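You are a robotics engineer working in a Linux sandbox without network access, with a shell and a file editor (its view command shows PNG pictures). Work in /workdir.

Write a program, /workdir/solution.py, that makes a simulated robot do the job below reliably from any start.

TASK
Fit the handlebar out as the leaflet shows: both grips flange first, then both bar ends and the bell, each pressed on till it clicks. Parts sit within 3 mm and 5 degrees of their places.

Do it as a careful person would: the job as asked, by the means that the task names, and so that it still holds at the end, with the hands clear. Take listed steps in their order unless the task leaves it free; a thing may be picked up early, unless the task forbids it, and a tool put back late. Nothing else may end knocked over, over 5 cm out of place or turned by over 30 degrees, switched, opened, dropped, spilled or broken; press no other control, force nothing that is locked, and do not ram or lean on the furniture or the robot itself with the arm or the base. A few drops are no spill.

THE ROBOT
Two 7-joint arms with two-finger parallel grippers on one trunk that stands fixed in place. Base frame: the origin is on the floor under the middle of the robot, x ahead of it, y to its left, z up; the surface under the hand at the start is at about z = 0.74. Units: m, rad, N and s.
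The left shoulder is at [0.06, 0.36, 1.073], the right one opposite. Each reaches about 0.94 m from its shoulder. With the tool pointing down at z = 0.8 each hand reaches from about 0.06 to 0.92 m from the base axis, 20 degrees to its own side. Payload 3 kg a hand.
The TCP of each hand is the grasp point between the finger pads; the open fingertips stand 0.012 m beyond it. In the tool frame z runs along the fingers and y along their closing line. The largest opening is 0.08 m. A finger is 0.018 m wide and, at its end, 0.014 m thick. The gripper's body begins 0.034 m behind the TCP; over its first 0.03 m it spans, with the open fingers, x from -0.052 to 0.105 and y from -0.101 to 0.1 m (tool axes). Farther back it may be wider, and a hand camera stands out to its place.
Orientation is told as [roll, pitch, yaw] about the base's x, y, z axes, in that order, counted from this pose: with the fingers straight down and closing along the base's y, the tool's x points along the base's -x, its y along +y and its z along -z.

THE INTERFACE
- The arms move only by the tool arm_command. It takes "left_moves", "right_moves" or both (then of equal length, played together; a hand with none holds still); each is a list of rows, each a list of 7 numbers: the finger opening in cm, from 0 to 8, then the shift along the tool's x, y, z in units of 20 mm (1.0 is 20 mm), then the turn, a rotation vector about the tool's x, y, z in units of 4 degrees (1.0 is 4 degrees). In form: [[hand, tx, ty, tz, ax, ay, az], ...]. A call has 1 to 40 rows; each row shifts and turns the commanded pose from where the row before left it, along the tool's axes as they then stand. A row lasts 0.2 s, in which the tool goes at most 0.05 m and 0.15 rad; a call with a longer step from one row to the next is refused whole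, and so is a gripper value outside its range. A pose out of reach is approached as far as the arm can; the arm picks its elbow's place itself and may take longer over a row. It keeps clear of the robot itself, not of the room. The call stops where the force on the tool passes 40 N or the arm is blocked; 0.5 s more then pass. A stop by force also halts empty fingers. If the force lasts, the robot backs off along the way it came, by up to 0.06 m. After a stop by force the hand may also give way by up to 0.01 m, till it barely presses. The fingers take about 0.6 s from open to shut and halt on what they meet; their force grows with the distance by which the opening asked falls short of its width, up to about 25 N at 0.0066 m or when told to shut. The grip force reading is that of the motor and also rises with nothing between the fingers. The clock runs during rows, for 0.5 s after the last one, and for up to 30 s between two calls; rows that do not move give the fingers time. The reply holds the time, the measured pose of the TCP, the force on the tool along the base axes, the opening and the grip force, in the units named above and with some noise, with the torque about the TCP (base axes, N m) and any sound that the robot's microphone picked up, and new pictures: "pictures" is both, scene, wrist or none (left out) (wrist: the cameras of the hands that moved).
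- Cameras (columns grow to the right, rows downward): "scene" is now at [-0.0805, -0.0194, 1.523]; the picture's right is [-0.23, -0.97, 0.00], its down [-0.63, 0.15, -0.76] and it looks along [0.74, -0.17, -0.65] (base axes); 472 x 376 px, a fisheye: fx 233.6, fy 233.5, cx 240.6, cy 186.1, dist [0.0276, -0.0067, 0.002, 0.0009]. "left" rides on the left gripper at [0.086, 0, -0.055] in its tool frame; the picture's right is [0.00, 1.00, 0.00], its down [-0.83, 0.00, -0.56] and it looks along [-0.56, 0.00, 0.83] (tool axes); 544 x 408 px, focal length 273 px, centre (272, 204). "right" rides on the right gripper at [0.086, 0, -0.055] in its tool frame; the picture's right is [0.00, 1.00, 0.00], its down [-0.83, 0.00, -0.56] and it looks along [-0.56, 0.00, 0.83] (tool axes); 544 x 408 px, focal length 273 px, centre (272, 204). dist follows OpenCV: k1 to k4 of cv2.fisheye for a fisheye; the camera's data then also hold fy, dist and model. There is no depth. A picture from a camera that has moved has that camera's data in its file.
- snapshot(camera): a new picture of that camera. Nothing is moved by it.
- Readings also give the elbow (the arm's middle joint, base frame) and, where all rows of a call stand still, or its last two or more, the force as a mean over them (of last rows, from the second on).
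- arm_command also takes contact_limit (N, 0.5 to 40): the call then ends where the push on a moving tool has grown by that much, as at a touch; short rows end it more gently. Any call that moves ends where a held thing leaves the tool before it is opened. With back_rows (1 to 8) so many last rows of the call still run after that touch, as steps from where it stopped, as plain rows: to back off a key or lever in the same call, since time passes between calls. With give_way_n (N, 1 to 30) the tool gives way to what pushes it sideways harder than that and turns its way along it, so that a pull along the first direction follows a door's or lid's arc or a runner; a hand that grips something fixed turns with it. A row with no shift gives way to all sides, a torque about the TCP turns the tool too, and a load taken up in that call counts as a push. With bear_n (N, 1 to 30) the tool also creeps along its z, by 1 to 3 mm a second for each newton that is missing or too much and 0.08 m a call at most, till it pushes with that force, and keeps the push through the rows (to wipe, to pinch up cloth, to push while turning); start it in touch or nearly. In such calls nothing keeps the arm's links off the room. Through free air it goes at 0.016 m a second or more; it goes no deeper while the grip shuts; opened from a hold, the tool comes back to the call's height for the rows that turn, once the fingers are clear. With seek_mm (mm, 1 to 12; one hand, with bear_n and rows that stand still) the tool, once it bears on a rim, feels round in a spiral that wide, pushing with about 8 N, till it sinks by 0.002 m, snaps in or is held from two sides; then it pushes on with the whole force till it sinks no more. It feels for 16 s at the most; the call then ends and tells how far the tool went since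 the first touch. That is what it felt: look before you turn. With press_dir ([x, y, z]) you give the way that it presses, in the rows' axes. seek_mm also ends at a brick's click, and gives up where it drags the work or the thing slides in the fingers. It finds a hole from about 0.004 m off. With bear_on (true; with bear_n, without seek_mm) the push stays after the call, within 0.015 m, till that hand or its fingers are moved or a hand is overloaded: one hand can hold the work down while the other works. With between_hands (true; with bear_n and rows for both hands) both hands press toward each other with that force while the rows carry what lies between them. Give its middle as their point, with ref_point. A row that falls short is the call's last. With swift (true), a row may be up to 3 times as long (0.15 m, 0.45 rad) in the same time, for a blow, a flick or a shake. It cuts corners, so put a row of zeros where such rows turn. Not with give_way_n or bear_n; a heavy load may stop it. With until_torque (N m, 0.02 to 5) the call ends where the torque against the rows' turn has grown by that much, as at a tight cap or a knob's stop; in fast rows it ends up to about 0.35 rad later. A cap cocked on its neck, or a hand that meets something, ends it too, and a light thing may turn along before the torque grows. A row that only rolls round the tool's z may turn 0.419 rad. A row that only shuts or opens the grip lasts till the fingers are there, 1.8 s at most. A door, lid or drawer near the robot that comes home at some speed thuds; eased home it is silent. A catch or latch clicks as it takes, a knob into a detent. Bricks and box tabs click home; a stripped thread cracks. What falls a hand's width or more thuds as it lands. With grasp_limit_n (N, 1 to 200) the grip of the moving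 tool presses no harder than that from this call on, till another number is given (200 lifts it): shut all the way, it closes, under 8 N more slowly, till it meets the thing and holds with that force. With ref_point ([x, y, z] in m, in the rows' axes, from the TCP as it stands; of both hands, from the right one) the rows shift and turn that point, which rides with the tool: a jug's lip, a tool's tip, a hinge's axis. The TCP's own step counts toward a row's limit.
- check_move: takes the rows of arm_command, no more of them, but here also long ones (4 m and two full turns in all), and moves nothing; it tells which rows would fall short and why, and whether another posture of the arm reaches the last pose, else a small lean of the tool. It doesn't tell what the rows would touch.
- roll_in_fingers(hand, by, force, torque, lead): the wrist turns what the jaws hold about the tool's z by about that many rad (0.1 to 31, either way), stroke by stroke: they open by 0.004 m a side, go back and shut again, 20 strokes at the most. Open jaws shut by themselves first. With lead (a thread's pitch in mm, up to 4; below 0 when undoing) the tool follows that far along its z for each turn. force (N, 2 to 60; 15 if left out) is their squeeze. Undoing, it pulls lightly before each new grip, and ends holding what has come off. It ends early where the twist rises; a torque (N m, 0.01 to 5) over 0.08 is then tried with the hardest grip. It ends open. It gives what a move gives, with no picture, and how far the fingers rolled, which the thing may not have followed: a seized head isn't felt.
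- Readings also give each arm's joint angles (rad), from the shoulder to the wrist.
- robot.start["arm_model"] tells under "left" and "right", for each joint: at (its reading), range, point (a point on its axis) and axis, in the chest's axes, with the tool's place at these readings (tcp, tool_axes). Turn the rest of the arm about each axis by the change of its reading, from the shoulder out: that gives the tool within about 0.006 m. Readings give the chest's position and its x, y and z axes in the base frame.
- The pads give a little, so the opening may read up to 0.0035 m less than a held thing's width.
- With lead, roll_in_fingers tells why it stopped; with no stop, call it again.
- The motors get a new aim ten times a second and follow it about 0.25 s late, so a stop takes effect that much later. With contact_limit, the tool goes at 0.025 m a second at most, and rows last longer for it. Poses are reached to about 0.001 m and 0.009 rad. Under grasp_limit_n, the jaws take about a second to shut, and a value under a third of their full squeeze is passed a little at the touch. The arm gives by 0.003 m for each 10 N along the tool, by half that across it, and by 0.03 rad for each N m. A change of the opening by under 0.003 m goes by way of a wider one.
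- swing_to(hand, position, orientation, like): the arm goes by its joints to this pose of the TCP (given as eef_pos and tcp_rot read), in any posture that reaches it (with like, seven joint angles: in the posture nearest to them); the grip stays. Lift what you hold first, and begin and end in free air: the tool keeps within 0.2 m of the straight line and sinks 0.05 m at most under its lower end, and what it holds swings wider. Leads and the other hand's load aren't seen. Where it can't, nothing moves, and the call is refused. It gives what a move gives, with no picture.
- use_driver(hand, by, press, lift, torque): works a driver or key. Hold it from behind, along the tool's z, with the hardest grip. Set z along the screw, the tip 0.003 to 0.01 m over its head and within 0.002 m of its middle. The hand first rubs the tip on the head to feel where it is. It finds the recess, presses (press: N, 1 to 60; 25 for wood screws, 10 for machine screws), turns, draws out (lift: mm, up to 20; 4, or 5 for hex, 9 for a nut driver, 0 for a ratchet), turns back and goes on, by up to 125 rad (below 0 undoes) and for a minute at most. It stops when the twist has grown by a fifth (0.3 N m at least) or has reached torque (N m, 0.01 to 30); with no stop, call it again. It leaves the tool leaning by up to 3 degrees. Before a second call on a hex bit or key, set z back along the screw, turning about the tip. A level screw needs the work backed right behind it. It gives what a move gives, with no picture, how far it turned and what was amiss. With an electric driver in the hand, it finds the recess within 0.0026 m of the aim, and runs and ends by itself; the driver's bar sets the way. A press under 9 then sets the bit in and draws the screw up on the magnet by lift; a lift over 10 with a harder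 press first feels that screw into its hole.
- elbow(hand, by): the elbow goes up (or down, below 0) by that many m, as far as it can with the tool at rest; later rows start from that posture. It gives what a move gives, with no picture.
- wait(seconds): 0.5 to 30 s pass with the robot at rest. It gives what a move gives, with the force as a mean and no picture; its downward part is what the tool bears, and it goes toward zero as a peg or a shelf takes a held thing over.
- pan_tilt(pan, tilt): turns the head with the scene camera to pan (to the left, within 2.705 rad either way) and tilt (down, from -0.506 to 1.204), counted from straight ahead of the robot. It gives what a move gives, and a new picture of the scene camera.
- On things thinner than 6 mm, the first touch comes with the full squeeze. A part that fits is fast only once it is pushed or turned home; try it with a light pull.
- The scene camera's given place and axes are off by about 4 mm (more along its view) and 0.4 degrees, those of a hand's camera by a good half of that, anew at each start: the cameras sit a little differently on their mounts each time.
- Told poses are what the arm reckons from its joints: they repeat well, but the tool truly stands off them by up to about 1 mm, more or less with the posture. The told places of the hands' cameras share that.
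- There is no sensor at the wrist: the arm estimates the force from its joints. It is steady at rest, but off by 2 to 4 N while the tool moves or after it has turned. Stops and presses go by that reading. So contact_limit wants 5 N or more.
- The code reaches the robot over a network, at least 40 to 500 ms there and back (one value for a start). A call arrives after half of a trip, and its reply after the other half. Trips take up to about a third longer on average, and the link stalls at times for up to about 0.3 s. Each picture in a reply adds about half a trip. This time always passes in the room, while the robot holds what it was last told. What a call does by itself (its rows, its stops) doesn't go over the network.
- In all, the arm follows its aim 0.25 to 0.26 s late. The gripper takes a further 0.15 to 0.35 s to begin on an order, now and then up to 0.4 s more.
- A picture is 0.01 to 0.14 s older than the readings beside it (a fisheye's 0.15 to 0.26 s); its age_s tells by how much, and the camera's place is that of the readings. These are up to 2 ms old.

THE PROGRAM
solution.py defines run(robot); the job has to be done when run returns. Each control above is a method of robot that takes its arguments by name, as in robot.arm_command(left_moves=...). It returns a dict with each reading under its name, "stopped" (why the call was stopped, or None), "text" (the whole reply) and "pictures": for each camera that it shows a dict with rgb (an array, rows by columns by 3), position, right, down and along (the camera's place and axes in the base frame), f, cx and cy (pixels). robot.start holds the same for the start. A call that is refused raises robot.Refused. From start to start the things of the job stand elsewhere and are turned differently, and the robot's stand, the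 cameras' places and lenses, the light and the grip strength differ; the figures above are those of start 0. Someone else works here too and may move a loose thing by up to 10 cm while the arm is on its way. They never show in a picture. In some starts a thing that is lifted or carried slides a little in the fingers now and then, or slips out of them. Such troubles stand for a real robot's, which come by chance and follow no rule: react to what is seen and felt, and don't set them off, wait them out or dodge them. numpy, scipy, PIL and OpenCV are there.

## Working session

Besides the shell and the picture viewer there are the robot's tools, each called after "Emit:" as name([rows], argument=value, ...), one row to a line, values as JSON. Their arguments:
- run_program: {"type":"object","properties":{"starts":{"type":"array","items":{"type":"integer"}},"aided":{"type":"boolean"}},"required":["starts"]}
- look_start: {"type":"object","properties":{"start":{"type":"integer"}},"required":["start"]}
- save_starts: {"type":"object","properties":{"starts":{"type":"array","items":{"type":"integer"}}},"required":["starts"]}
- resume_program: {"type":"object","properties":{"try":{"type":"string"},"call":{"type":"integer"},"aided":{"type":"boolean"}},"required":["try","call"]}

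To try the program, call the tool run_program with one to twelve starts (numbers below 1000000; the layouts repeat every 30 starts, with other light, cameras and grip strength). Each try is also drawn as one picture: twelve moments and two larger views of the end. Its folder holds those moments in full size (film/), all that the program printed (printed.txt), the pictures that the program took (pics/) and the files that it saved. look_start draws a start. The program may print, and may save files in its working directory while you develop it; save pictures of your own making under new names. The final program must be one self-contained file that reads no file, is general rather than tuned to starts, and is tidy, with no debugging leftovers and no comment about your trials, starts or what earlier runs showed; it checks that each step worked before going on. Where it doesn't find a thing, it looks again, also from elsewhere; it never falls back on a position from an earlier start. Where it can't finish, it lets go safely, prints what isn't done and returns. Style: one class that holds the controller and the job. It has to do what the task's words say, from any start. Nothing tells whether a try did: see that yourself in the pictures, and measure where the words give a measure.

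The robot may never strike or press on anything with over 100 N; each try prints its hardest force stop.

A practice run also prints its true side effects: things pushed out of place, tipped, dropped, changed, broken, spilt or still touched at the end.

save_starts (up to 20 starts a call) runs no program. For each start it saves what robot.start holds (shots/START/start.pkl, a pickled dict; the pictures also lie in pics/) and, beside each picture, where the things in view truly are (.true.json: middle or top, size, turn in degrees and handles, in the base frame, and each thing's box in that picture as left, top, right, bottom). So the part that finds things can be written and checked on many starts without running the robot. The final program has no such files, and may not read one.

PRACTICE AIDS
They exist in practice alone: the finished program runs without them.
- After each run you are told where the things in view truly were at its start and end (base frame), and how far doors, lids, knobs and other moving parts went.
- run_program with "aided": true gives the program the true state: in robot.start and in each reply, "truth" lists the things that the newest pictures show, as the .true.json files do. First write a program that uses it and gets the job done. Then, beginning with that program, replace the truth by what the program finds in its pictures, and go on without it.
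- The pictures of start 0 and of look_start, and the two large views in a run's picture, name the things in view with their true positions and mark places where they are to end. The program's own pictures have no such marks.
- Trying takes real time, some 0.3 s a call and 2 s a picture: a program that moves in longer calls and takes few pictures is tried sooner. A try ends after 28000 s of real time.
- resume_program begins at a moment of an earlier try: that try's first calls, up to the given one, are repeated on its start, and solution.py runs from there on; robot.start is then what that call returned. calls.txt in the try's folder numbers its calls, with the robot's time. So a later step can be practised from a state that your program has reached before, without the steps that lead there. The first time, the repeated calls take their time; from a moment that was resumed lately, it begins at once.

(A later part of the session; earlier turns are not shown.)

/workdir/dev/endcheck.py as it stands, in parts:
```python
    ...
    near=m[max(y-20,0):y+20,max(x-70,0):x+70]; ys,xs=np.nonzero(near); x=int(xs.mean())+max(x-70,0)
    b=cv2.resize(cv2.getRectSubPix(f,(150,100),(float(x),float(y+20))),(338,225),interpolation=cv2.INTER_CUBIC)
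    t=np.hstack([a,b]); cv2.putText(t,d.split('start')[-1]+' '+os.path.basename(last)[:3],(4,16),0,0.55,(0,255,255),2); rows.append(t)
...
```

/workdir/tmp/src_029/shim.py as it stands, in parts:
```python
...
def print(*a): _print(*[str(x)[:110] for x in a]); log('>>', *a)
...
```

View /workdir/tmp/end.png

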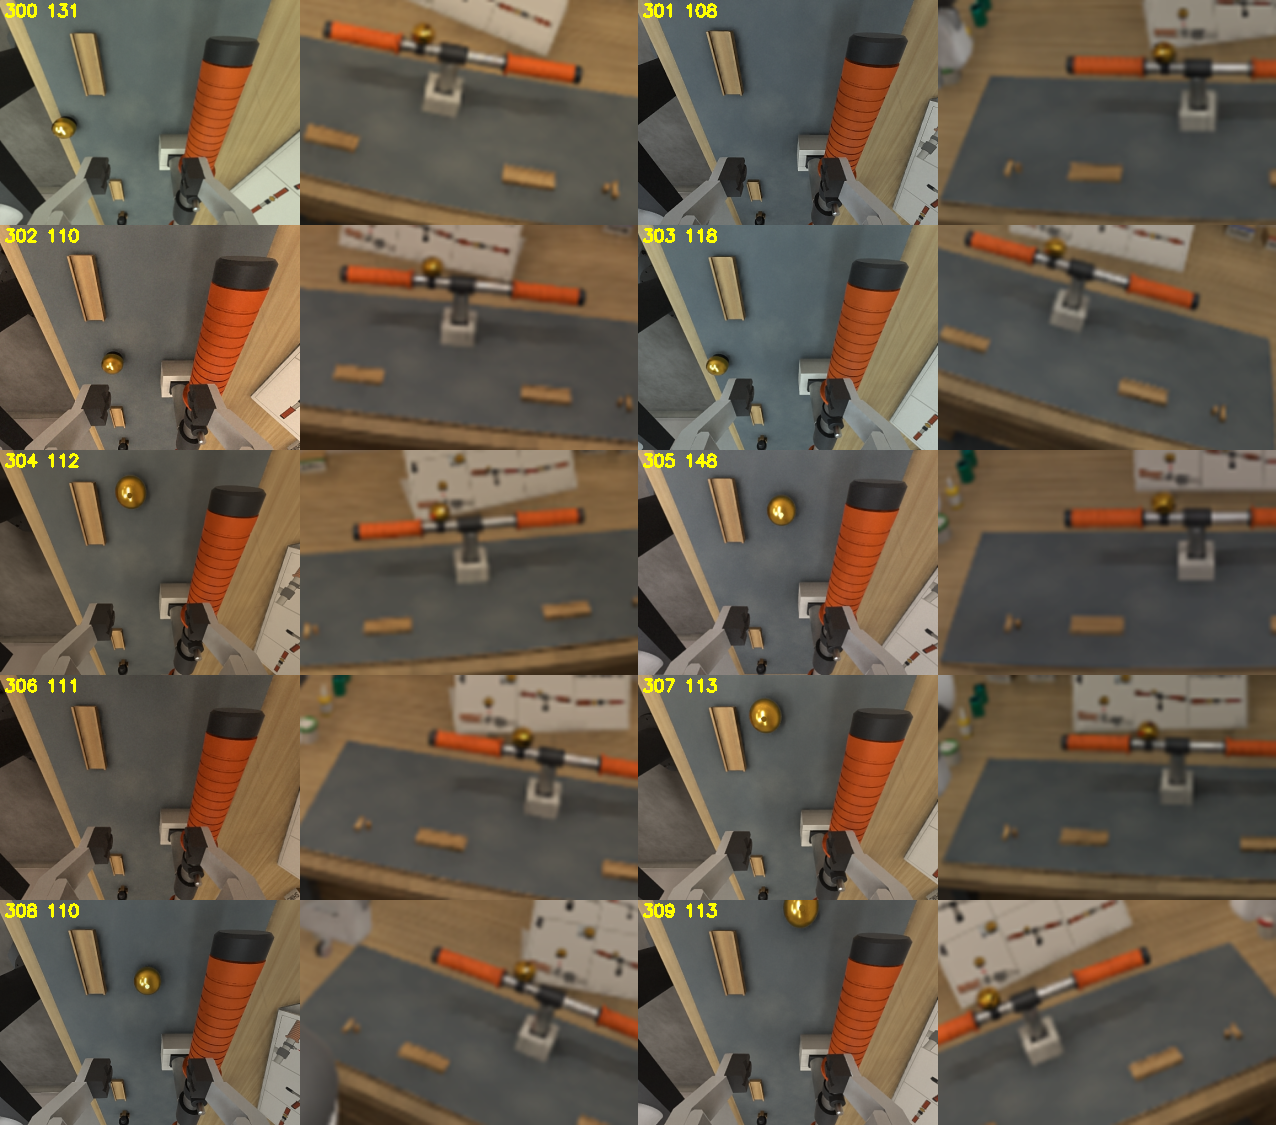

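Emit:
run_program(starts=[310,311,312,313,314,315,316,317,318,319])

```text
start 310: the program ran to its end; ended at 319 s after 151 calls; force stops 0; side effects: none; picture: runs/031_start310/film.png
truly, at the start (base frame, m): orange handlebar grip middle [0.486, 0.05, 0.775], turned -80.0 degrees; black bar end middle [0.486, 0.198, 0.775], turned -90.0 degrees; orange handlebar grip middle [0.486, -0.29, 0.775], turned -100.0 degrees; black bar end middle [0.486, -0.437, 0.775], turned -90.0 degrees; brass bell middle [0.409, 0.002, 0.768], turned 121.0 degrees; silver handlebar middle [0.626, -0.12, 0.828], turned -90.0 degrees; handlebar kit board middle [0.566, -0.12, 0.766], turned -90.0 degrees; paste pot middle [0.726, 0.415, 0.761], turned -100.0 degrees
truly, at the end (base frame, m): orange handlebar grip middle [0.625, 0.032, 0.877], turned 177.0 degrees; orange handlebar grip middle [0.627, -0.272, 0.877], turned 1.0 degrees; black bar end middle [0.627, -0.33, 0.877], turned 16.0 degrees; brass bell middle [0.626, -0.064, 0.911], turned 100.0 degrees; white axle bolt pack middle [0.546, 0.55, 0.751], turned -86.0 degrees; silver handlebar middle [0.626, -0.12, 0.828], turned -90.0 degrees; paste pot middle [0.726, 0.415, 0.761], turned -100.0 degrees; handlebar kit board middle [0.566, -0.12, 0.766], turned -90.0 degrees
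All five parts are on.

start 311: the program ran to its end; ended at 302 s after 144 calls; force stops 0; side effects: none; picture: runs/031_start311/film.png
truly, at the start (base frame, m): orange handlebar grip middle [0.536, 0.2, 0.775], turned -79.0 degrees; black bar end middle [0.536, 0.347, 0.775], turned -90.0 degrees; orange handlebar grip middle [0.536, -0.14, 0.775], turned -101.0 degrees; black bar end middle [0.536, -0.287, 0.775], turned -90.0 degrees; brass bell middle [0.476, 0.069, 0.768], turned -21.0 degrees; silver handlebar middle [0.676, 0.03, 0.828], turned -90.0 degrees; handlebar kit board middle [0.616, 0.03, 0.766], turned -90.0 degrees
truly, at the end (base frame, m): orange handlebar grip middle [0.675, 0.182, 0.877], turned 178.0 degrees; orange handlebar grip middle [0.677, -0.122, 0.877], turned 1.0 degrees; black bar end middle [0.677, -0.18, 0.877], turned 9.0 degrees; brass bell middle [0.675, 0.086, 0.911], turned -88.0 degrees
All five parts are on.

start 312: the program ran to its end; ended at 305 s after 148 calls; force stops 0; side effects: none; picture: runs/031_start312/film.png
truly, at the start (base frame, m): orange handlebar grip middle [0.636, 0.25, 0.775], turned -74.0 degrees; black bar end middle [0.636, 0.397, 0.775], turned -90.0 degrees; orange handlebar grip middle [0.636, -0.09, 0.775], turned -105.0 degrees; black bar end middle [0.636, -0.237, 0.775], turned -90.0 degrees; brass bell middle [0.693, 0.319, 0.768], turned -5.0 degrees; silver handlebar middle [0.776, 0.08, 0.828], turned -90.0 degrees
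truly, at the end (base frame, m): orange handlebar grip middle [0.775, 0.232, 0.877], turned 0.0 degrees; orange handlebar grip middle [0.776, -0.072, 0.877], turned 0.0 degrees; black bar end middle [0.777, -0.13, 0.877], turned 29.0 degrees; brass bell middle [0.776, 0.136, 0.911], turned -47.0 degrees
All five parts are on.

start 313: the program ran to its end; ended at 410 s after 175 calls; force stops 0; side effects: none; picture: runs/031_start313/film.png
truly, at the start (base frame, m): orange handlebar grip middle [0.586, 0.1, 0.775], turned -78.0 degrees; black bar end middle [0.586, 0.247, 0.775], turned -90.0 degrees; orange handlebar grip middle [0.586, -0.24, 0.775], turned -101.0 degrees; black bar end middle [0.586, -0.387, 0.775], turned -90.0 degrees; brass bell middle [0.548, 0.192, 0.768], turned -1.0 degrees; silver handlebar middle [0.726, -0.07, 0.828], turned -90.0 degrees
truly, at the end (base frame, m): orange handlebar grip middle [0.726, 0.082, 0.877], turned 170.0 degrees; orange handlebar grip middle [0.726, -0.222, 0.877], turned 0.0 degrees; black bar end middle [0.726, -0.28, 0.877], turned 8.0 degrees; brass bell middle [0.726, -0.014, 0.911], turned 118.0 degrees; white axle bolt pack middle [0.646, 0.6, 0.751], turned -86.0 degrees
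bell: the bell does not lie where it did
All five parts are on.

start 314: the program ran to its end; ended at 320 s after 145 calls; force stops 0; side effects: none; picture: runs/031_start314/film.png
truly, at the start (base frame, m): orange handlebar grip middle [0.536, 0.15, 0.775], turned -73.0 degrees; black bar end middle [0.536, 0.298, 0.775], turned -90.0 degrees; orange handlebar grip middle [0.536, -0.19, 0.775], turned -106.0 degrees; black bar end middle [0.536, -0.337, 0.775], turned -90.0 degrees; brass bell middle [0.621, 0.079, 0.768], turned -105.0 degrees; silver handlebar middle [0.676, -0.02, 0.828], turned -90.0 degrees; handlebar kit board middle [0.616, -0.02, 0.766], turned -90.0 degrees
truly, at the end (base frame, m): orange handlebar grip middle [0.677, 0.132, 0.877], turned 13.0 degrees; orange handlebar grip middle [0.675, -0.172, 0.877], turned 180.0 degrees; black bar end middle [0.675, -0.23, 0.877], turned 167.0 degrees; brass bell middle [0.676, 0.036, 0.911], turned 165.0 degrees; white axle bolt pack middle [0.596, 0.65, 0.751], turned -86.0 degrees
All five parts are on.

start 315: the program ran to its end; ended at 329 s after 152 calls; force stops 0; side effects: none; picture: runs/031_start315/film.png
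truly, at the start (base frame, m): orange handlebar grip middle [0.586, 0.05, 0.775], turned -74.0 degrees; black bar end middle [0.586, 0.198, 0.775], turned -90.0 degrees; orange handlebar grip middle [0.586, -0.29, 0.775], turned -106.0 degrees; black bar end middle [0.586, -0.437, 0.775], turned -90.0 degrees; brass bell middle [0.663, 0.059, 0.768], turned 13.0 degrees; silver handlebar middle [0.726, -0.12, 0.828], turned -90.0 degrees; handlebar kit board middle [0.666, -0.12, 0.766], turned -90.0 degrees
truly, at the end (base frame, m): orange handlebar grip middle [0.726, 0.032, 0.877], turned 10.0 degrees; orange handlebar grip middle [0.726, -0.272, 0.877], turned 3.0 degrees; black bar end middle [0.726, -0.329, 0.877], turned 1.0 degrees; brass bell middle [0.726, -0.064, 0.911], turned -47.0 degrees; white axle bolt pack middle [0.646, 0.55, 0.751], turned -86.0 degrees
All five parts are on.

start 316: the program ran to its end; ended at 336 s after 146 calls; force stops 0; side effects: none; picture: runs/031_start316/film.png
truly, at the start (base frame, m): orange handlebar grip middle [0.586, 0.1, 0.775], turned -74.0 degrees; black bar end middle [0.586, 0.248, 0.775], turned -90.0 degrees; orange handlebar grip middle [0.586, -0.24, 0.775], turned -105.0 degrees; black bar end middle [0.586, -0.387, 0.775], turned -90.0 degrees; brass bell middle [0.655, 0.153, 0.768], turned -175.0 degrees; silver handlebar middle [0.726, -0.07, 0.828], turned -90.0 degrees
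truly, at the end (base frame, m): orange handlebar grip middle [0.725, 0.082, 0.877], turned 27.0 degrees; orange handlebar grip middle [0.726, -0.222, 0.877], turned 180.0 degrees; black bar end middle [0.726, -0.279, 0.877], turned 4.0 degrees; brass bell middle [0.725, -0.014, 0.911], turned 120.0 degrees; white axle bolt pack middle [0.646, 0.6, 0.751], turned -86.0 degrees
All five parts are on.

start 317: the program ran to its end; ended at 359 s after 148 calls; force stops 0; side effects: none; picture: runs/031_start317/film.png
truly, at the start (base frame, m): orange handlebar grip middle [0.636, 0.15, 0.775], turned -75.0 degrees; black bar end middle [0.636, 0.297, 0.775], turned -90.0 degrees; orange handlebar grip middle [0.636, -0.19, 0.775], turned -105.0 degrees; black bar end middle [0.636, -0.337, 0.775], turned -90.0 degrees; brass bell middle [0.69, 0.028, 0.768], turned 156.0 degrees; silver handlebar middle [0.776, -0.02, 0.828], turned -90.0 degrees
truly, at the end (base frame, m): orange handlebar grip middle [0.775, 0.132, 0.877], turned 1.0 degrees; orange handlebar grip middle [0.777, -0.172, 0.877], turned 1.0 degrees; black bar end middle [0.777, -0.23, 0.877], turned 1.0 degrees; brass bell middle [0.775, 0.036, 0.911], turned 125.0 degrees
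All five parts are on.

start 318: the program ran to its end; ended at 335 s after 151 calls; force stops 0; side effects: none; picture: runs/031_start318/film.png
truly, at the start (base frame, m): orange handlebar grip middle [0.636, 0.05, 0.775], turned -76.0 degrees; black bar end middle [0.636, 0.197, 0.775], turned -90.0 degrees; orange handlebar grip middle [0.636, -0.29, 0.775], turned -104.0 degrees; black bar end middle [0.636, -0.437, 0.775], turned -90.0 degrees; brass bell middle [0.665, -0.077, 0.768], turned 75.0 degrees; silver handlebar middle [0.776, -0.12, 0.828], turned -90.0 degrees
truly, at the end (base frame, m): orange handlebar grip middle [0.777, 0.032, 0.877], turned 180.0 degrees; orange handlebar grip middle [0.775, -0.272, 0.877], turned 0.0 degrees; black bar end middle [0.775, -0.33, 0.877], turned 1.0 degrees; brass bell middle [0.776, -0.064, 0.911], turned 85.0 degrees; white axle bolt pack middle [0.696, 0.55, 0.751], turned -86.0 degrees
All five parts are on.

start 319: the program ran to its end; ended at 398 s after 153 calls; force stops 0; side effects: none; picture: runs/031_start319/film.png
truly, at the start (base frame, m): orange handlebar grip middle [0.586, 0.05, 0.775], turned -75.0 degrees; black bar end middle [0.586, 0.198, 0.775], turned -90.0 degrees; orange handlebar grip middle [0.586, -0.29, 0.775], turned -105.0 degrees; black bar end middle [0.586, -0.437, 0.775], turned -90.0 degrees; brass bell middle [0.646, -0.101, 0.768], turned 147.0 degrees; silver handlebar middle [0.726, -0.12, 0.828], turned -90.0 degrees
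truly, at the end (base frame, m): orange handlebar grip middle [0.725, 0.032, 0.877], turned 179.0 degrees; orange handlebar grip middle [0.727, -0.272, 0.877], turned 1.0 degrees; black bar end middle [0.728, -0.329, 0.877], turned 12.0 degrees; brass bell middle [0.726, -0.064, 0.911], turned -147.0 degrees; white axle bolt pack middle [0.646, 0.55, 0.751], turned -86.0 degrees
All five parts are on.
```

Emit:
run_program(starts=[320,321,322,323,324,325,326,327,328,329])

```text
start 320: the program ran to its end; ended at 428 s after 205 calls; force stops 0; side effects: none; picture: runs/032_start320/film.png
truly, at the start (base frame, m): orange handlebar grip middle [0.586, 0.2, 0.775], turned -76.0 degrees; black bar end middle [0.586, 0.347, 0.775], turned -90.0 degrees; orange handlebar grip middle [0.586, -0.14, 0.775], turned -104.0 degrees; black bar end middle [0.586, -0.287, 0.775], turned -90.0 degrees; brass bell middle [0.61, 0.09, 0.768], turned -20.0 degrees; silver handlebar middle [0.726, 0.03, 0.828], turned -90.0 degrees
truly, at the end (base frame, m): orange handlebar grip middle [0.725, 0.182, 0.877], turned 176.0 degrees; orange handlebar grip middle [0.727, -0.122, 0.877], turned 2.0 degrees; black bar end middle [0.727, -0.18, 0.877], turned 176.0 degrees; brass bell middle [0.725, 0.086, 0.911], turned -85.0 degrees
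bell: the bell has slipped out of the fingers
All five parts are on.

start 321: the program ran to its end; ended at 374 s after 165 calls; force stops 0; side effects: none; picture: runs/032_start321/film.png
truly, at the start (base frame, m): orange handlebar grip middle [0.636, 0.15, 0.775], turned -75.0 degrees; black bar end middle [0.636, 0.298, 0.775], turned -90.0 degrees; orange handlebar grip middle [0.636, -0.19, 0.775], turned -104.0 degrees; black bar end middle [0.636, -0.337, 0.775], turned -90.0 degrees; brass bell middle [0.675, 0.043, 0.768], turned -96.0 degrees; silver handlebar middle [0.776, -0.02, 0.828], turned -90.0 degrees; handlebar kit board middle [0.716, -0.02, 0.766], turned -90.0 degrees
truly, at the end (base frame, m): orange handlebar grip middle [0.778, 0.132, 0.877], turned -1.0 degrees; orange handlebar grip middle [0.774, -0.172, 0.877], turned 178.0 degrees; black bar end middle [0.773, -0.229, 0.877], turned 6.0 degrees; brass bell middle [0.777, 0.036, 0.911], turned -123.0 degrees
bell: the bell has slipped out of the fingers
All five parts are on.

start 322: the program ran to its end; ended at 309 s after 151 calls; force stops 0; side effects: none; picture: runs/032_start322/film.png
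truly, at the start (base frame, m): orange handlebar grip middle [0.636, 0.15, 0.775], turned -79.0 degrees; black bar end middle [0.636, 0.298, 0.775], turned -90.0 degrees; orange handlebar grip middle [0.636, -0.19, 0.775], turned -101.0 degrees; black bar end middle [0.636, -0.337, 0.775], turned -90.0 degrees; brass bell middle [0.592, 0.012, 0.768], turned 58.0 degrees; silver handlebar middle [0.776, -0.02, 0.828], turned -90.0 degrees
truly, at the end (base frame, m): orange handlebar grip middle [0.776, 0.132, 0.877], turned 175.0 degrees; orange handlebar grip middle [0.776, -0.172, 0.877], turned 3.0 degrees; black bar end middle [0.776, -0.229, 0.877], turned 117.0 degrees; brass bell middle [0.776, 0.036, 0.911], turned 18.0 degrees
All five parts are on.

start 323: the program ran to its end; ended at 366 s after 155 calls; force stops 0; side effects: none; picture: runs/032_start323/film.png
truly, at the start (base frame, m): orange handlebar grip middle [0.586, 0.2, 0.775], turned -24.0 degrees; black bar end middle [0.586, 0.348, 0.775], turned -90.0 degrees; orange handlebar grip middle [0.586, -0.14, 0.775], turned -152.0 degrees; black bar end middle [0.586, -0.287, 0.775], turned -90.0 degrees; brass bell middle [0.488, 0.275, 0.761], turned 13.0 degrees; silver handlebar middle [0.726, 0.03, 0.828], turned -90.0 degrees; handlebar kit board middle [0.666, 0.03, 0.766], turned -90.0 degrees
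truly, at the end (base frame, m): orange handlebar grip middle [0.726, 0.182, 0.877], turned 0.0 degrees; orange handlebar grip middle [0.726, -0.122, 0.877], turned 19.0 degrees; black bar end middle [0.726, -0.18, 0.877], turned 2.0 degrees; brass bell middle [0.726, 0.086, 0.911], turned -39.0 degrees
All five parts are on.

start 324: the program ran to its end; ended at 384 s after 183 calls; force stops 0; side effects: none; picture: runs/032_start324/film.png
truly, at the start (base frame, m): orange handlebar grip middle [0.536, 0.15, 0.775], turned -74.0 degrees; black bar end middle [0.536, 0.297, 0.775], turned -90.0 degrees; orange handlebar grip middle [0.536, -0.19, 0.775], turned -105.0 degrees; black bar end middle [0.536, -0.337, 0.775], turned -90.0 degrees; brass bell middle [0.598, 0.06, 0.768], turned 106.0 degrees; silver handlebar middle [0.676, -0.02, 0.828], turned -90.0 degrees; handlebar kit board middle [0.616, -0.02, 0.766], turned -90.0 degrees
truly, at the end (base frame, m): orange handlebar grip middle [0.676, 0.132, 0.877], turned -180.0 degrees; orange handlebar grip middle [0.676, -0.172, 0.877], turned -180.0 degrees; black bar end middle [0.676, -0.23, 0.877], turned -72.0 degrees; brass bell middle [0.676, 0.036, 0.911], turned 166.0 degrees; white axle bolt pack middle [0.596, 0.65, 0.751], turned -86.0 degrees
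left grip: the grip has slipped out of the fingers
All five parts are on.

start 325: the program ran to its end; ended at 356 s after 154 calls; force stops 0; side effects: none; picture: runs/032_start325/film.png
truly, at the start (base frame, m): orange handlebar grip middle [0.636, 0.05, 0.775], turned -74.0 degrees; black bar end middle [0.636, 0.198, 0.775], turned -90.0 degrees; orange handlebar grip middle [0.636, -0.29, 0.775], turned -105.0 degrees; black bar end middle [0.636, -0.437, 0.775], turned -90.0 degrees; brass bell middle [0.7, -0.039, 0.768], turned -175.0 degrees; silver handlebar middle [0.776, -0.12, 0.828], turned -90.0 degrees; handlebar kit board middle [0.716, -0.12, 0.766], turned -90.0 degrees
truly, at the end (base frame, m): orange handlebar grip middle [0.775, 0.032, 0.877], turned -180.0 degrees; orange handlebar grip middle [0.777, -0.272, 0.877], turned 1.0 degrees; black bar end middle [0.777, -0.329, 0.877], turned 4.0 degrees; brass bell middle [0.776, -0.064, 0.911], turned -145.0 degrees; white axle bolt pack middle [0.696, 0.55, 0.751], turned -86.0 degrees
All five parts are on.

start 326: the program ran to its end; ended at 319 s after 145 calls; force stops 0; side effects: none; picture: runs/032_start326/film.png
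truly, at the start (base frame, m): orange handlebar grip middle [0.486, 0.2, 0.775], turned -74.0 degrees; black bar end middle [0.486, 0.348, 0.775], turned -90.0 degrees; orange handlebar grip middle [0.486, -0.14, 0.775], turned -106.0 degrees; black bar end middle [0.486, -0.287, 0.775], turned -90.0 degrees; brass bell middle [0.566, 0.078, 0.768], turned 28.0 degrees; silver handlebar middle [0.626, 0.03, 0.828], turned -90.0 degrees
truly, at the end (base frame, m): orange handlebar grip middle [0.627, 0.182, 0.877], turned 178.0 degrees; orange handlebar grip middle [0.624, -0.122, 0.877], turned 179.0 degrees; black bar end middle [0.624, -0.179, 0.877], turned 77.0 degrees; brass bell middle [0.626, 0.086, 0.911], turned 107.0 degrees; grease pot middle [0.726, -0.505, 0.762], turned -100.0 degrees
All five parts are on.

start 327: the program ran to its end; ended at 427 s after 214 calls; force stops 0; side effects: none; picture: runs/032_start327/film.png
truly, at the start (base frame, m): orange handlebar grip middle [0.636, 0.05, 0.775], turned -76.0 degrees; black bar end middle [0.636, 0.197, 0.775], turned -90.0 degrees; orange handlebar grip middle [0.636, -0.29, 0.775], turned -103.0 degrees; black bar end middle [0.636, -0.437, 0.775], turned -90.0 degrees; brass bell middle [0.647, -0.071, 0.768], turned 34.0 degrees; silver handlebar middle [0.776, -0.12, 0.828], turned -90.0 degrees
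truly, at the end (base frame, m): orange handlebar grip middle [0.774, 0.032, 0.877], turned -179.0 degrees; orange handlebar grip middle [0.778, -0.272, 0.877], turned 179.0 degrees; black bar end middle [0.778, -0.329, 0.877], turned 23.0 degrees; brass bell middle [0.775, -0.064, 0.911], turned -33.0 degrees; white axle bolt pack middle [0.696, 0.55, 0.751], turned -86.0 degrees
bell: the bell does not lie where it did
All five parts are on.

start 328: the program ran to its end; ended at 353 s after 164 calls; force stops 0; side effects: none; picture: runs/032_start328/film.png
truly, at the start (base frame, m): orange handlebar grip middle [0.636, 0.05, 0.775], turned -79.0 degrees; black bar end middle [0.636, 0.197, 0.775], turned -90.0 degrees; orange handlebar grip middle [0.636, -0.29, 0.775], turned -100.0 degrees; black bar end middle [0.636, -0.437, 0.775], turned -90.0 degrees; brass bell middle [0.565, 0.23, 0.768], turned -52.0 degrees; silver handlebar middle [0.776, -0.12, 0.828], turned -90.0 degrees; handlebar kit board middle [0.716, -0.12, 0.766], turned -90.0 degrees
truly, at the end (base frame, m): orange handlebar grip middle [0.776, 0.032, 0.877], turned 180.0 degrees; orange handlebar grip middle [0.775, -0.272, 0.877], turned 180.0 degrees; black bar end middle [0.775, -0.329, 0.877], turned 1.0 degrees; brass bell middle [0.775, -0.064, 0.911], turned -46.0 degrees; white axle bolt pack middle [0.696, 0.55, 0.751], turned -86.0 degrees
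right grip: the grip has slipped out of the fingers
All five parts are on.

start 329: the program ran to its end; ended at 324 s after 144 calls; force stops 0; side effects: none; picture: runs/032_start329/film.png
truly, at the start (base frame, m): orange handlebar grip middle [0.636, 0.1, 0.775], turned -74.0 degrees; black bar end middle [0.636, 0.247, 0.775], turned -90.0 degrees; orange handlebar grip middle [0.636, -0.24, 0.775], turned -106.0 degrees; black bar end middle [0.636, -0.387, 0.775], turned -90.0 degrees; brass bell middle [0.716, 0.001, 0.768], turned -39.0 degrees; silver handlebar middle [0.776, -0.07, 0.828], turned -90.0 degrees
truly, at the end (base frame, m): orange handlebar grip middle [0.776, 0.082, 0.877], turned 178.0 degrees; orange handlebar grip middle [0.776, -0.222, 0.877], turned 176.0 degrees; black bar end middle [0.776, -0.28, 0.877], turned 3.0 degrees; brass bell middle [0.776, -0.014, 0.911], turned -89.0 degrees
All five parts are on.
```

```bash
cd /workdir && sed -i 's/(150,100),(float(x),float(y+20))),(338,225)/(210,140),(float(x),float(y+20))),(338,225)/' dev/endcheck.py && python dev/endcheck.py 031 && mv tmp/end.png tmp/end031.png && python dev/endcheck.py 032 && mv tmp/end.png tmp/end032.png; md5sum solution.py runs/032_start329/solution.py; for s in 320 327 324; do echo $s; ls runs/032_start$s/pics/*.png | xargs -n1 basename | sed 's/.png//;s/_left/l/;s/_right/r/' | tr '\n' ' '; echo; done
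```

```text
6c051f23edc5a88050a954b3074bf3ea  solution.py
6c051f23edc5a88050a954b3074bf3ea  runs/032_start329/solution.py
320
000l 000r 000_scene 001l 002r 005l 007l 009l 010l 014l 019l 022l 035l 036l 039r 041r 043r 044r 048r 053r 056r 070r 071r 074l 076l 078l 079l 083l 089l 091l 116l 118l 119l 124l 148l 149l 152r 154r 155r 156r 160r 166r 171r 186r 187r 190l 192l 193l 194l 197l 198l 199l 203l 208l 212l 215l 216l 217l 220l 226l 229l 240l 241l 
327
000l 000r 000_scene 001l 002r 005l 007l 009l 010l 014l 019l 022l 033l 034l 038r 040r 042r 043r 047r 052r 055r 131r 133r 135l 138l 139l 140l 144l 149l 153l 167l 168l 171r 173r 174r 175r 179r 183r 187r 203r 204r 206l 210r 211r 212r 215l 216l 219r 221l 225r 226r 227r 230r 236r 239r 250l 251l 
324
000l 000r 000_scene 001l 002r 005l 007l 009l 010l 014l 019l 024l 027l 028l 030l 034l 039l 042l 053l 055l 056l 060l 074l 076l 079r 081r 083r 084r 088r 095r 099r 109r 111r 113l 116l 117l 118l 122l 126l 129l 143l 144l 147r 149r 150r 151r 155r 161r 165r 180r 181r 184l 187r 188r 189r 192r 193r 194r 198r 204r 207r 218l 219l 
```

View /workdir/tmp/end031.png

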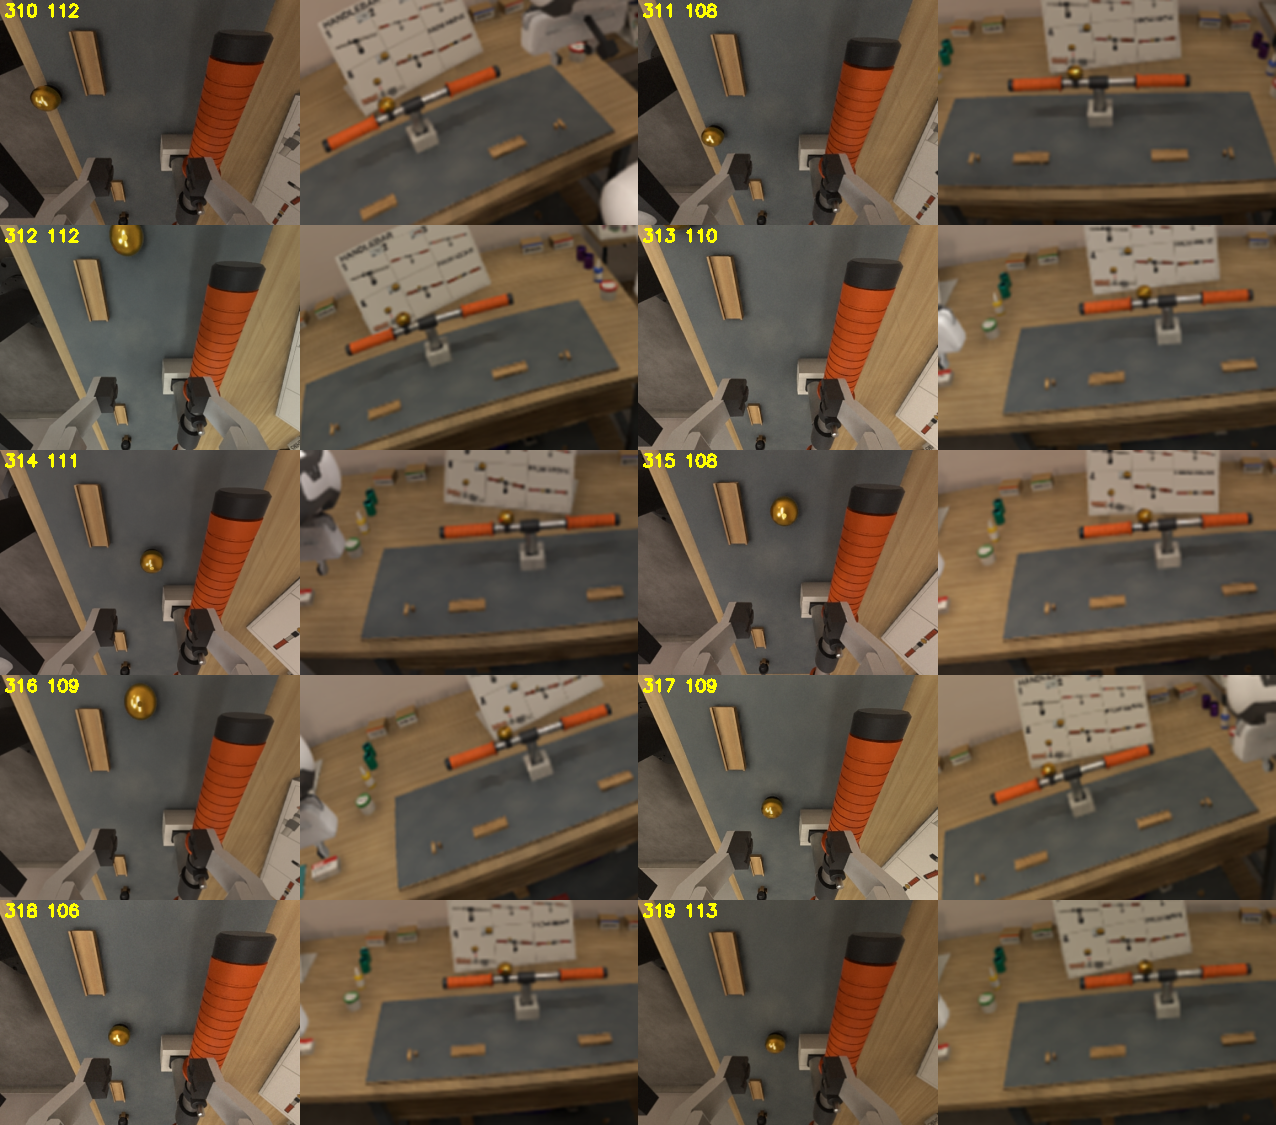

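View /workdir/tmp/end032.png

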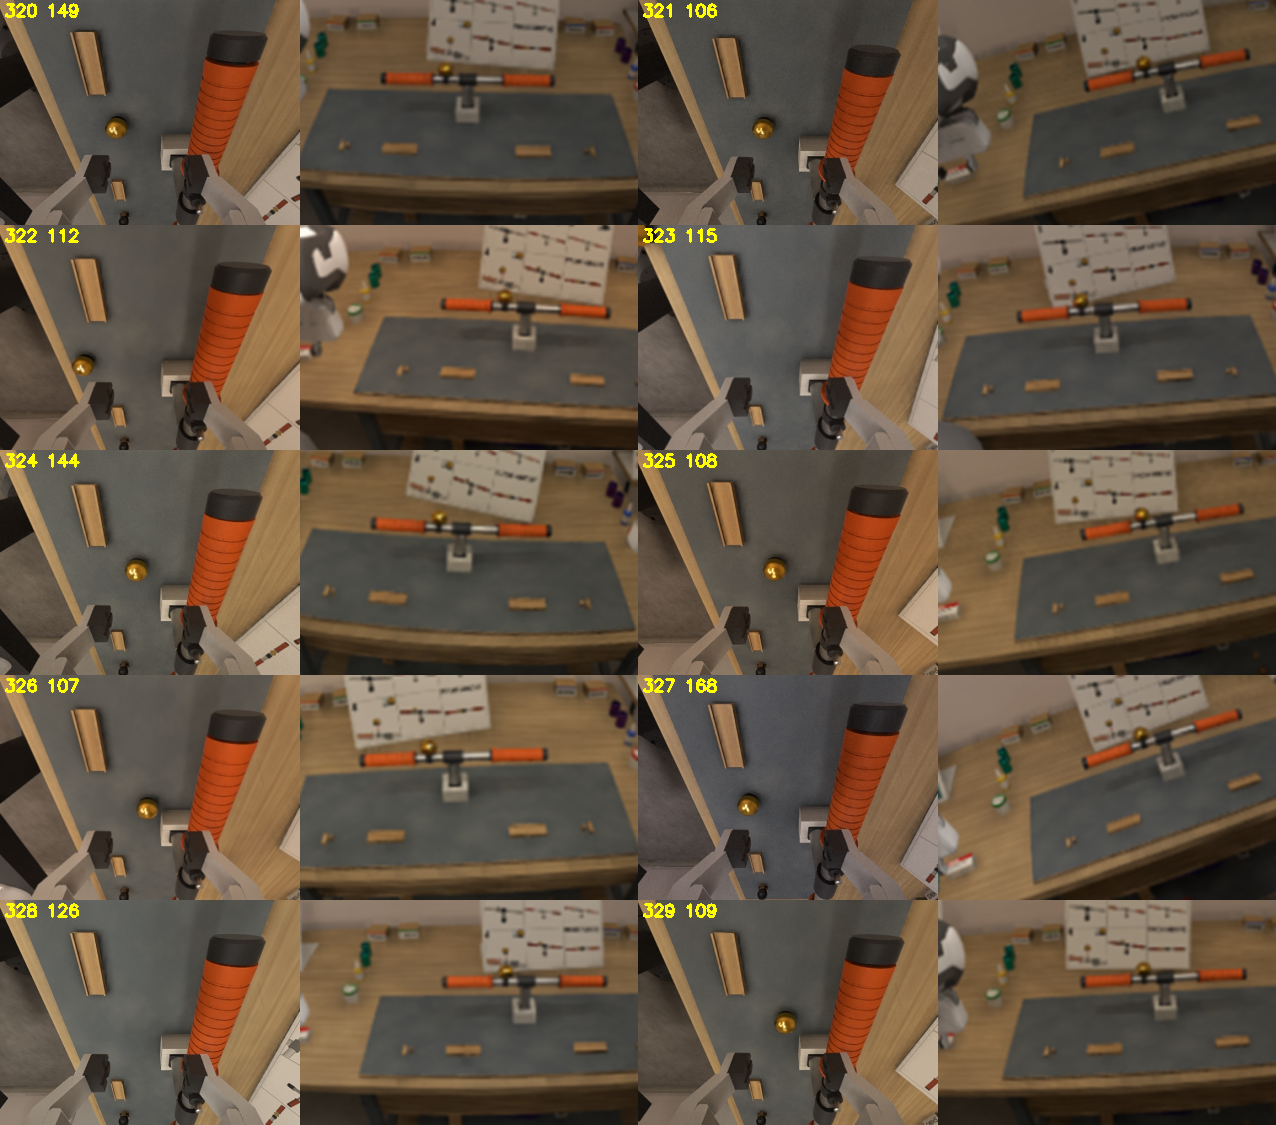

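View /workdir/runs/030_start309/film/../film.png

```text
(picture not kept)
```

```bash
cd /workdir && cp solution.py tmp/final_032.py && sed -n '53,60p;120,134p' runs/032_start327/calls.txt | tr '\n' ';'; echo; sed -n '88,96p;112,150p' runs/032_start320/calls.txt | sed 's/ s arm_command//' | tr '\n' ';'; cat runs/032_start327/printed.txt
```

```text
53 113.8 s arm_command;54 115.0 s arm_command;55 116.1 s arm_command;56 117.3 s arm_command;57 118.4 s arm_command;58 119.6 s arm_command;59 120.8 s arm_command;60 122.0 s arm_command;120 210.0 s arm_command;121 211.8 s arm_command;122 213.4 s arm_command;123 216.8 s arm_command;124 218.0 s arm_command;125 218.7 s arm_command;126 219.5 s arm_command;127 221.7 s arm_command;128 222.9 s arm_command;129 224.0 s arm_command;130 225.2 s arm_command;131 226.3 s arm_command;132 227.5 s arm_command;133 228.7 s arm_command;134 229.8 s arm_command;
88 188.0;89 189.2;90 191.5;91 192.9;92 195.0;93 197.9;94 199.7;95 206.1;96 207.5;112 228.1;113 229.4;114 230.7;115 232.0;116 234.3;117 235.7;118 236.6;119 238.4;120 239.9;121 242.4;122 244.1;123 250.5;124 252.9;125 254.2 s check_move;126 258.1;127 259.9;128 266.5;129 268.3;130 270.6;131 271.4;132 272.5;133 273.3;134 274.2;135 276.1;136 277.8;137 281.4;138 282.8;139 283.6;140 284.5;141 285.4;142 288.0;143 289.3;144 290.5;145 291.8;146 293.1;147 294.4;148 295.6;149 296.9;150 298.2;bell: the bell does not lie where it did
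All five parts are on.
```

```bash
cd /workdir && sed -n '36,122p' runs/032_start327/calls.txt | sed 's/ s arm_command//' | tr '\n' ';'; echo; echo; sed -n '66,125p' runs/032_start320/calls.txt | sed 's/ s arm_command//' | tr '\n' ';'
cat > solution.py <<'EOF'
def run(robot):
    r = robot.start
    print([l for l in r['text'].split('\n') if not l.startswith(('chest', 'head ')) and 'joint' not in l and 'elbow' not in l])
EOF
```

```text
36 87.4;37 88.2;38 90.0;39 91.6;40 96.4;41 97.6;42 98.4;43 100.8;44 103.3;45 104.6;46 105.7;47 106.9;48 108.0;49 109.2;50 110.3;51 111.5;52 112.7;53 113.8;54 115.0;55 116.1;56 117.3;57 118.4;58 119.6;59 120.8;60 122.0;61 123.1;62 124.3;63 125.4;64 126.6;65 127.7;66 128.9;67 130.1;68 131.2;69 132.4;70 133.5;71 134.7;72 135.9;73 137.0;74 138.2;75 139.3;76 140.5;77 141.7;78 142.8;79 144.0;80 145.1;81 146.3;82 147.4;83 148.6;84 149.8;85 150.9;86 152.1;87 153.2;88 154.4;89 155.5;90 156.7;91 157.8;92 159.0;93 160.2;94 161.3;95 162.5;96 163.6;97 164.8;98 165.9;99 167.1;100 168.2;101 169.4;102 170.6;103 171.8;104 173.0;105 173.7;106 175.5;107 176.8;108 178.8;109 180.4;110 186.8;111 190.6;112 191.8 s check_move;113 196.1;114 197.7;115 203.8;116 205.5;117 207.7;118 208.4;119 209.3;120 210.0;121 211.8;122 213.4;

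66 155.9;67 157.8;68 159.5;69 162.8;70 164.2;71 165.0;72 167.4;73 168.7;74 170.0;75 171.2;76 172.5;77 173.8;78 175.1;79 176.3;80 177.8;81 179.1;82 180.3;83 181.6;84 182.9;85 184.1;86 185.4;87 186.7;88 188.0;89 189.2;90 191.5;91 192.9;92 195.0;93 197.9;94 199.7;95 206.1;96 207.5;97 208.4;98 209.3;99 210.1;100 212.7;101 214.0;102 215.3;103 216.6;104 217.8;105 219.1;106 220.4;107 221.7;108 223.1;109 224.3;110 225.6;111 226.9;112 228.1;113 229.4;114 230.7;115 232.0;116 234.3;117 235.7;118 236.6;119 238.4;120 239.9;121 242.4;122 244.1;123 250.5;124 252.9;125 254.2 s check_move;
```

Emit:
resume_program(try="032_start327", call=104)

```text
start 327: the program ran to its end; ended at 173 s after 0 calls; force stops 0; side effects: hb grip r is still touched; picture: runs/033_start327/film.png
truly, at the start (base frame, m): orange handlebar grip middle [0.636, 0.05, 0.775], turned -76.0 degrees; black bar end middle [0.636, 0.197, 0.775], turned -90.0 degrees; orange handlebar grip middle [0.636, -0.29, 0.775], turned -103.0 degrees; black bar end middle [0.636, -0.437, 0.775], turned -90.0 degrees; brass bell middle [0.647, -0.071, 0.768], turned 34.0 degrees; silver handlebar middle [0.776, -0.12, 0.828], turned -90.0 degrees
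truly, at the end (base frame, m): orange handlebar grip middle [0.777, 0.033, 0.875], turned 176.0 degrees; black bar end middle [0.636, 0.197, 0.775], turned -90.0 degrees; orange handlebar grip middle [0.776, -0.271, 0.879], turned -95.0 degrees; brass bell middle [0.647, -0.071, 0.768], turned 34.0 degrees; silver handlebar middle [0.776, -0.119, 0.829], turned -90.0 degrees; handlebar kit board middle [0.716, -0.12, 0.766], turned -90.0 degrees; handlebar leaflet middle [1.118, -0.106, 0.873], turned -82.0 degrees; grease pot middle [0.876, -0.655, 0.762], turned -100.0 degrees; white axle bolt pack middle [0.696, 0.55, 0.751], turned -86.0 degrees
['time_s: 173.0', 'left_eef_pos: [0.4012, 0.4004, 1.0504]', 'left_tcp_rot: [-0.004, -0.004, -0.005]', 'left_wrist_force: [3.8, -4.0, 0.5]', 'left_mean force: [3.68, -4.08, 0.61]', 'left_torque: [0.45, 0.44, 0.1]', 'left_finger_gap: 0.05', 'left_finger_force: 0.0', 'right_eef_pos: [0.7757, -0.2705, 0.8824]', 'right_tcp_rot: [0.002, 0.017, 1.567]', 'right_wrist_force: [-0.9, -1.5, 3.5]', 'right_mean force: [-0.4, -2.06, 2.94]', 'right_torque: [-0.07, -0.14, 0.07]', 'right_finger_gap: 0.03', 'right_finger_force: 32.8', 'heard: snap']
```

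```bash
cd /workdir && sed -n '125,205p' runs/032_start320/calls.txt | sed 's/ s arm_command//' | tr '\n' ';'
```

```text
125 254.2 s check_move;126 258.1;127 259.9;128 266.5;129 268.3;130 270.6;131 271.4;132 272.5;133 273.3;134 274.2;135 276.1;136 277.8;137 281.4;138 282.8;139 283.6;140 284.5;141 285.4;142 288.0;143 289.3;144 290.5;145 291.8;146 293.1;147 294.4;148 295.6;149 296.9;150 298.2;151 299.5;152 300.4;153 302.7;154 304.1;155 306.6;156 308.4;157 315.6;158 319.2;159 321.7 s check_move;160 324.8;161 326.5;162 333.9;163 335.7 s check_move;164 339.5;165 341.3;166 347.9;167 350.0;168 352.3;169 353.2;170 354.3;171 355.1;172 356.8;173 359.0;174 363.4;175 364.4;176 366.2;177 367.9;178 370.6;179 372.1 s check_move;180 374.7;181 376.5;182 383.3;183 385.5;184 387.8;185 388.7;186 389.7;187 390.6;188 392.5;189 394.1;190 398.9;191 400.3;192 401.1;193 402.0;194 404.6;195 405.5;196 406.8;197 408.1;198 409.3;199 410.6;200 411.5;201 413.3;202 414.8;203 417.1;204 418.9;205 427.4;
```

```bash
cd /workdir && cat > solution.py <<'EOF'
def run(robot):
    r = robot.start
    print([l[:150] for l in r['text'].split('\n') if not l.startswith(('chest', 'head ', 'right_', 'left_torque', 'left_mean')) and 'joint' not in l and 'elbow' not in l])
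EOF
```

```text
(no output)
```

Emit:
resume_program(try="032_start320", call=89)

```text
start 320: the program ran to its end; ended at 189 s after 0 calls; force stops 0; side effects: hb grip l is still touched; hb end l is still touched; picture: runs/034_start320/film.png
truly, at the start (base frame, m): orange handlebar grip middle [0.586, 0.2, 0.775], turned -76.0 degrees; black bar end middle [0.586, 0.347, 0.775], turned -90.0 degrees; orange handlebar grip middle [0.586, -0.14, 0.775], turned -104.0 degrees; black bar end middle [0.586, -0.287, 0.775], turned -90.0 degrees; brass bell middle [0.61, 0.09, 0.768], turned -20.0 degrees; silver handlebar middle [0.726, 0.03, 0.828], turned -90.0 degrees
truly, at the end (base frame, m): orange handlebar grip middle [0.726, 0.18, 0.88], turned -95.0 degrees; black bar end middle [0.726, 0.239, 0.88], turned 179.0 degrees; orange handlebar grip middle [0.726, -0.124, 0.875], turned 87.0 degrees; black bar end middle [0.586, -0.288, 0.776], turned -90.0 degrees; brass bell middle [0.61, 0.09, 0.768], turned -20.0 degrees; silver handlebar middle [0.726, 0.029, 0.829], turned -90.0 degrees; handlebar kit board middle [0.666, 0.03, 0.766], turned -90.0 degrees; paste pot middle [0.826, 0.565, 0.761], turned -100.0 degrees; lube dropper middle [0.926, 0.56, 0.779], turned 90.0 degrees; teal stunt peg middle [1.016, 0.56, 0.765], turned 90.0 degrees; handlebar leaflet middle [1.068, -0.043, 0.873], turned -95.0 degrees
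['time_s: 189.2', 'left_eef_pos: [0.7258, 0.2475, 0.8835]', 'left_tcp_rot: [0.003, 0.011, -1.536]', 'left_wrist_force: [-1.3, 24.2, 8.0]', 'left_finger_gap: 0.0304', 'left_finger_force: 25.8']
```

Emit:
resume_program(try="032_start320", call=115)

```text
start 320: the program ran to its end; ended at 232 s after 0 calls; force stops 0; side effects: hb grip l is still touched; hb end l is still touched; picture: runs/035_start320/film.png
truly, at the start (base frame, m): orange handlebar grip middle [0.586, 0.2, 0.775], turned -76.0 degrees; black bar end middle [0.586, 0.347, 0.775], turned -90.0 degrees; orange handlebar grip middle [0.586, -0.14, 0.775], turned -104.0 degrees; black bar end middle [0.586, -0.287, 0.775], turned -90.0 degrees; brass bell middle [0.61, 0.09, 0.768], turned -20.0 degrees; silver handlebar middle [0.726, 0.03, 0.828], turned -90.0 degrees
truly, at the end (base frame, m): orange handlebar grip middle [0.726, 0.179, 0.88], turned -100.0 degrees; black bar end middle [0.725, 0.239, 0.881], turned -175.0 degrees; orange handlebar grip middle [0.726, -0.124, 0.875], turned 82.0 degrees; black bar end middle [0.586, -0.288, 0.776], turned -90.0 degrees; brass bell middle [0.61, 0.089, 0.768], turned -20.0 degrees; silver handlebar middle [0.726, 0.028, 0.829], turned -90.0 degrees; handlebar kit board middle [0.666, 0.029, 0.766], turned -90.0 degrees; paste pot middle [0.826, 0.565, 0.761], turned -100.0 degrees; lube dropper middle [0.926, 0.56, 0.779], turned 90.0 degrees; teal stunt peg middle [1.016, 0.56, 0.765], turned 90.0 degrees; handlebar leaflet middle [1.068, -0.043, 0.873], turned -95.0 degrees
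['time_s: 232.0', 'left_eef_pos: [0.7253, 0.247, 0.884]', 'left_tcp_rot: [0.007, 0.026, -1.539]', 'left_wrist_force: [0.8, 24.9, 6.4]', 'left_finger_gap: 0.0301', 'left_finger_force: 25.7']
```

Emit:
resume_program(try="032_start320", call=117)

```text
start 320: the program ran to its end; ended at 236 s after 0 calls; force stops 0; side effects: hb end l is still touched; picture: runs/036_start320/film.png
truly, at the start (base frame, m): orange handlebar grip middle [0.586, 0.2, 0.775], turned -76.0 degrees; black bar end middle [0.586, 0.347, 0.775], turned -90.0 degrees; orange handlebar grip middle [0.586, -0.14, 0.775], turned -104.0 degrees; black bar end middle [0.586, -0.287, 0.775], turned -90.0 degrees; brass bell middle [0.61, 0.09, 0.768], turned -20.0 degrees; silver handlebar middle [0.726, 0.03, 0.828], turned -90.0 degrees
truly, at the end (base frame, m): orange handlebar grip middle [0.724, 0.181, 0.877], turned -178.0 degrees; black bar end middle [0.723, 0.245, 0.877], turned 179.0 degrees; orange handlebar grip middle [0.728, -0.123, 0.877], turned 10.0 degrees; black bar end middle [0.586, -0.288, 0.776], turned -90.0 degrees; brass bell middle [0.61, 0.089, 0.768], turned -20.0 degrees; silver handlebar middle [0.726, 0.029, 0.828], turned -89.0 degrees; handlebar kit board middle [0.666, 0.029, 0.766], turned -90.0 degrees; paste pot middle [0.826, 0.565, 0.761], turned -100.0 degrees; lube dropper middle [0.926, 0.56, 0.779], turned 90.0 degrees; teal stunt peg middle [1.016, 0.56, 0.765], turned 90.0 degrees
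['time_s: 235.7', 'left_eef_pos: [0.7226, 0.2535, 0.8801]', 'left_tcp_rot: [0.005, 0.016, -1.553]', 'left_wrist_force: [-0.2, 6.8, 2.3]', 'left_finger_gap: 0.0301', 'left_finger_force: 25.4', "stopped in row 4 (left hand): the force on the tool changed by as much as was asked; the commanded pose now lies on the row's line, as far along as th"]
```

Emit:
resume_program(try="032_start320", call=122)

```text
start 320: the program ran to its end; ended at 245 s after 0 calls; force stops 0; side effects: none; picture: runs/037_start320/film.png
truly, at the start (base frame, m): orange handlebar grip middle [0.586, 0.2, 0.775], turned -76.0 degrees; black bar end middle [0.586, 0.347, 0.775], turned -90.0 degrees; orange handlebar grip middle [0.586, -0.14, 0.775], turned -104.0 degrees; black bar end middle [0.586, -0.287, 0.775], turned -90.0 degrees; brass bell middle [0.61, 0.09, 0.768], turned -20.0 degrees; silver handlebar middle [0.726, 0.03, 0.828], turned -90.0 degrees
truly, at the end (base frame, m): orange handlebar grip middle [0.724, 0.181, 0.877], turned 175.0 degrees; black bar end middle [0.723, 0.245, 0.877], turned 179.0 degrees; orange handlebar grip middle [0.728, -0.123, 0.877], turned 0.0 degrees; black bar end middle [0.586, -0.288, 0.776], turned -90.0 degrees; brass bell middle [0.61, 0.089, 0.768], turned -20.0 degrees; silver handlebar middle [0.726, 0.029, 0.828], turned -89.0 degrees; handlebar kit board middle [0.666, 0.029, 0.766], turned -90.0 degrees; paste pot middle [0.826, 0.565, 0.761], turned -100.0 degrees
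['time_s: 244.4', 'left_eef_pos: [0.6682, 0.1847, 0.9237]', 'left_tcp_rot: [0.003, 0.004, -1.571]', 'left_wrist_force: [0.3, 0.4, 1.5]', 'left_finger_gap: 0.0501', 'left_finger_force: 0.0']
```

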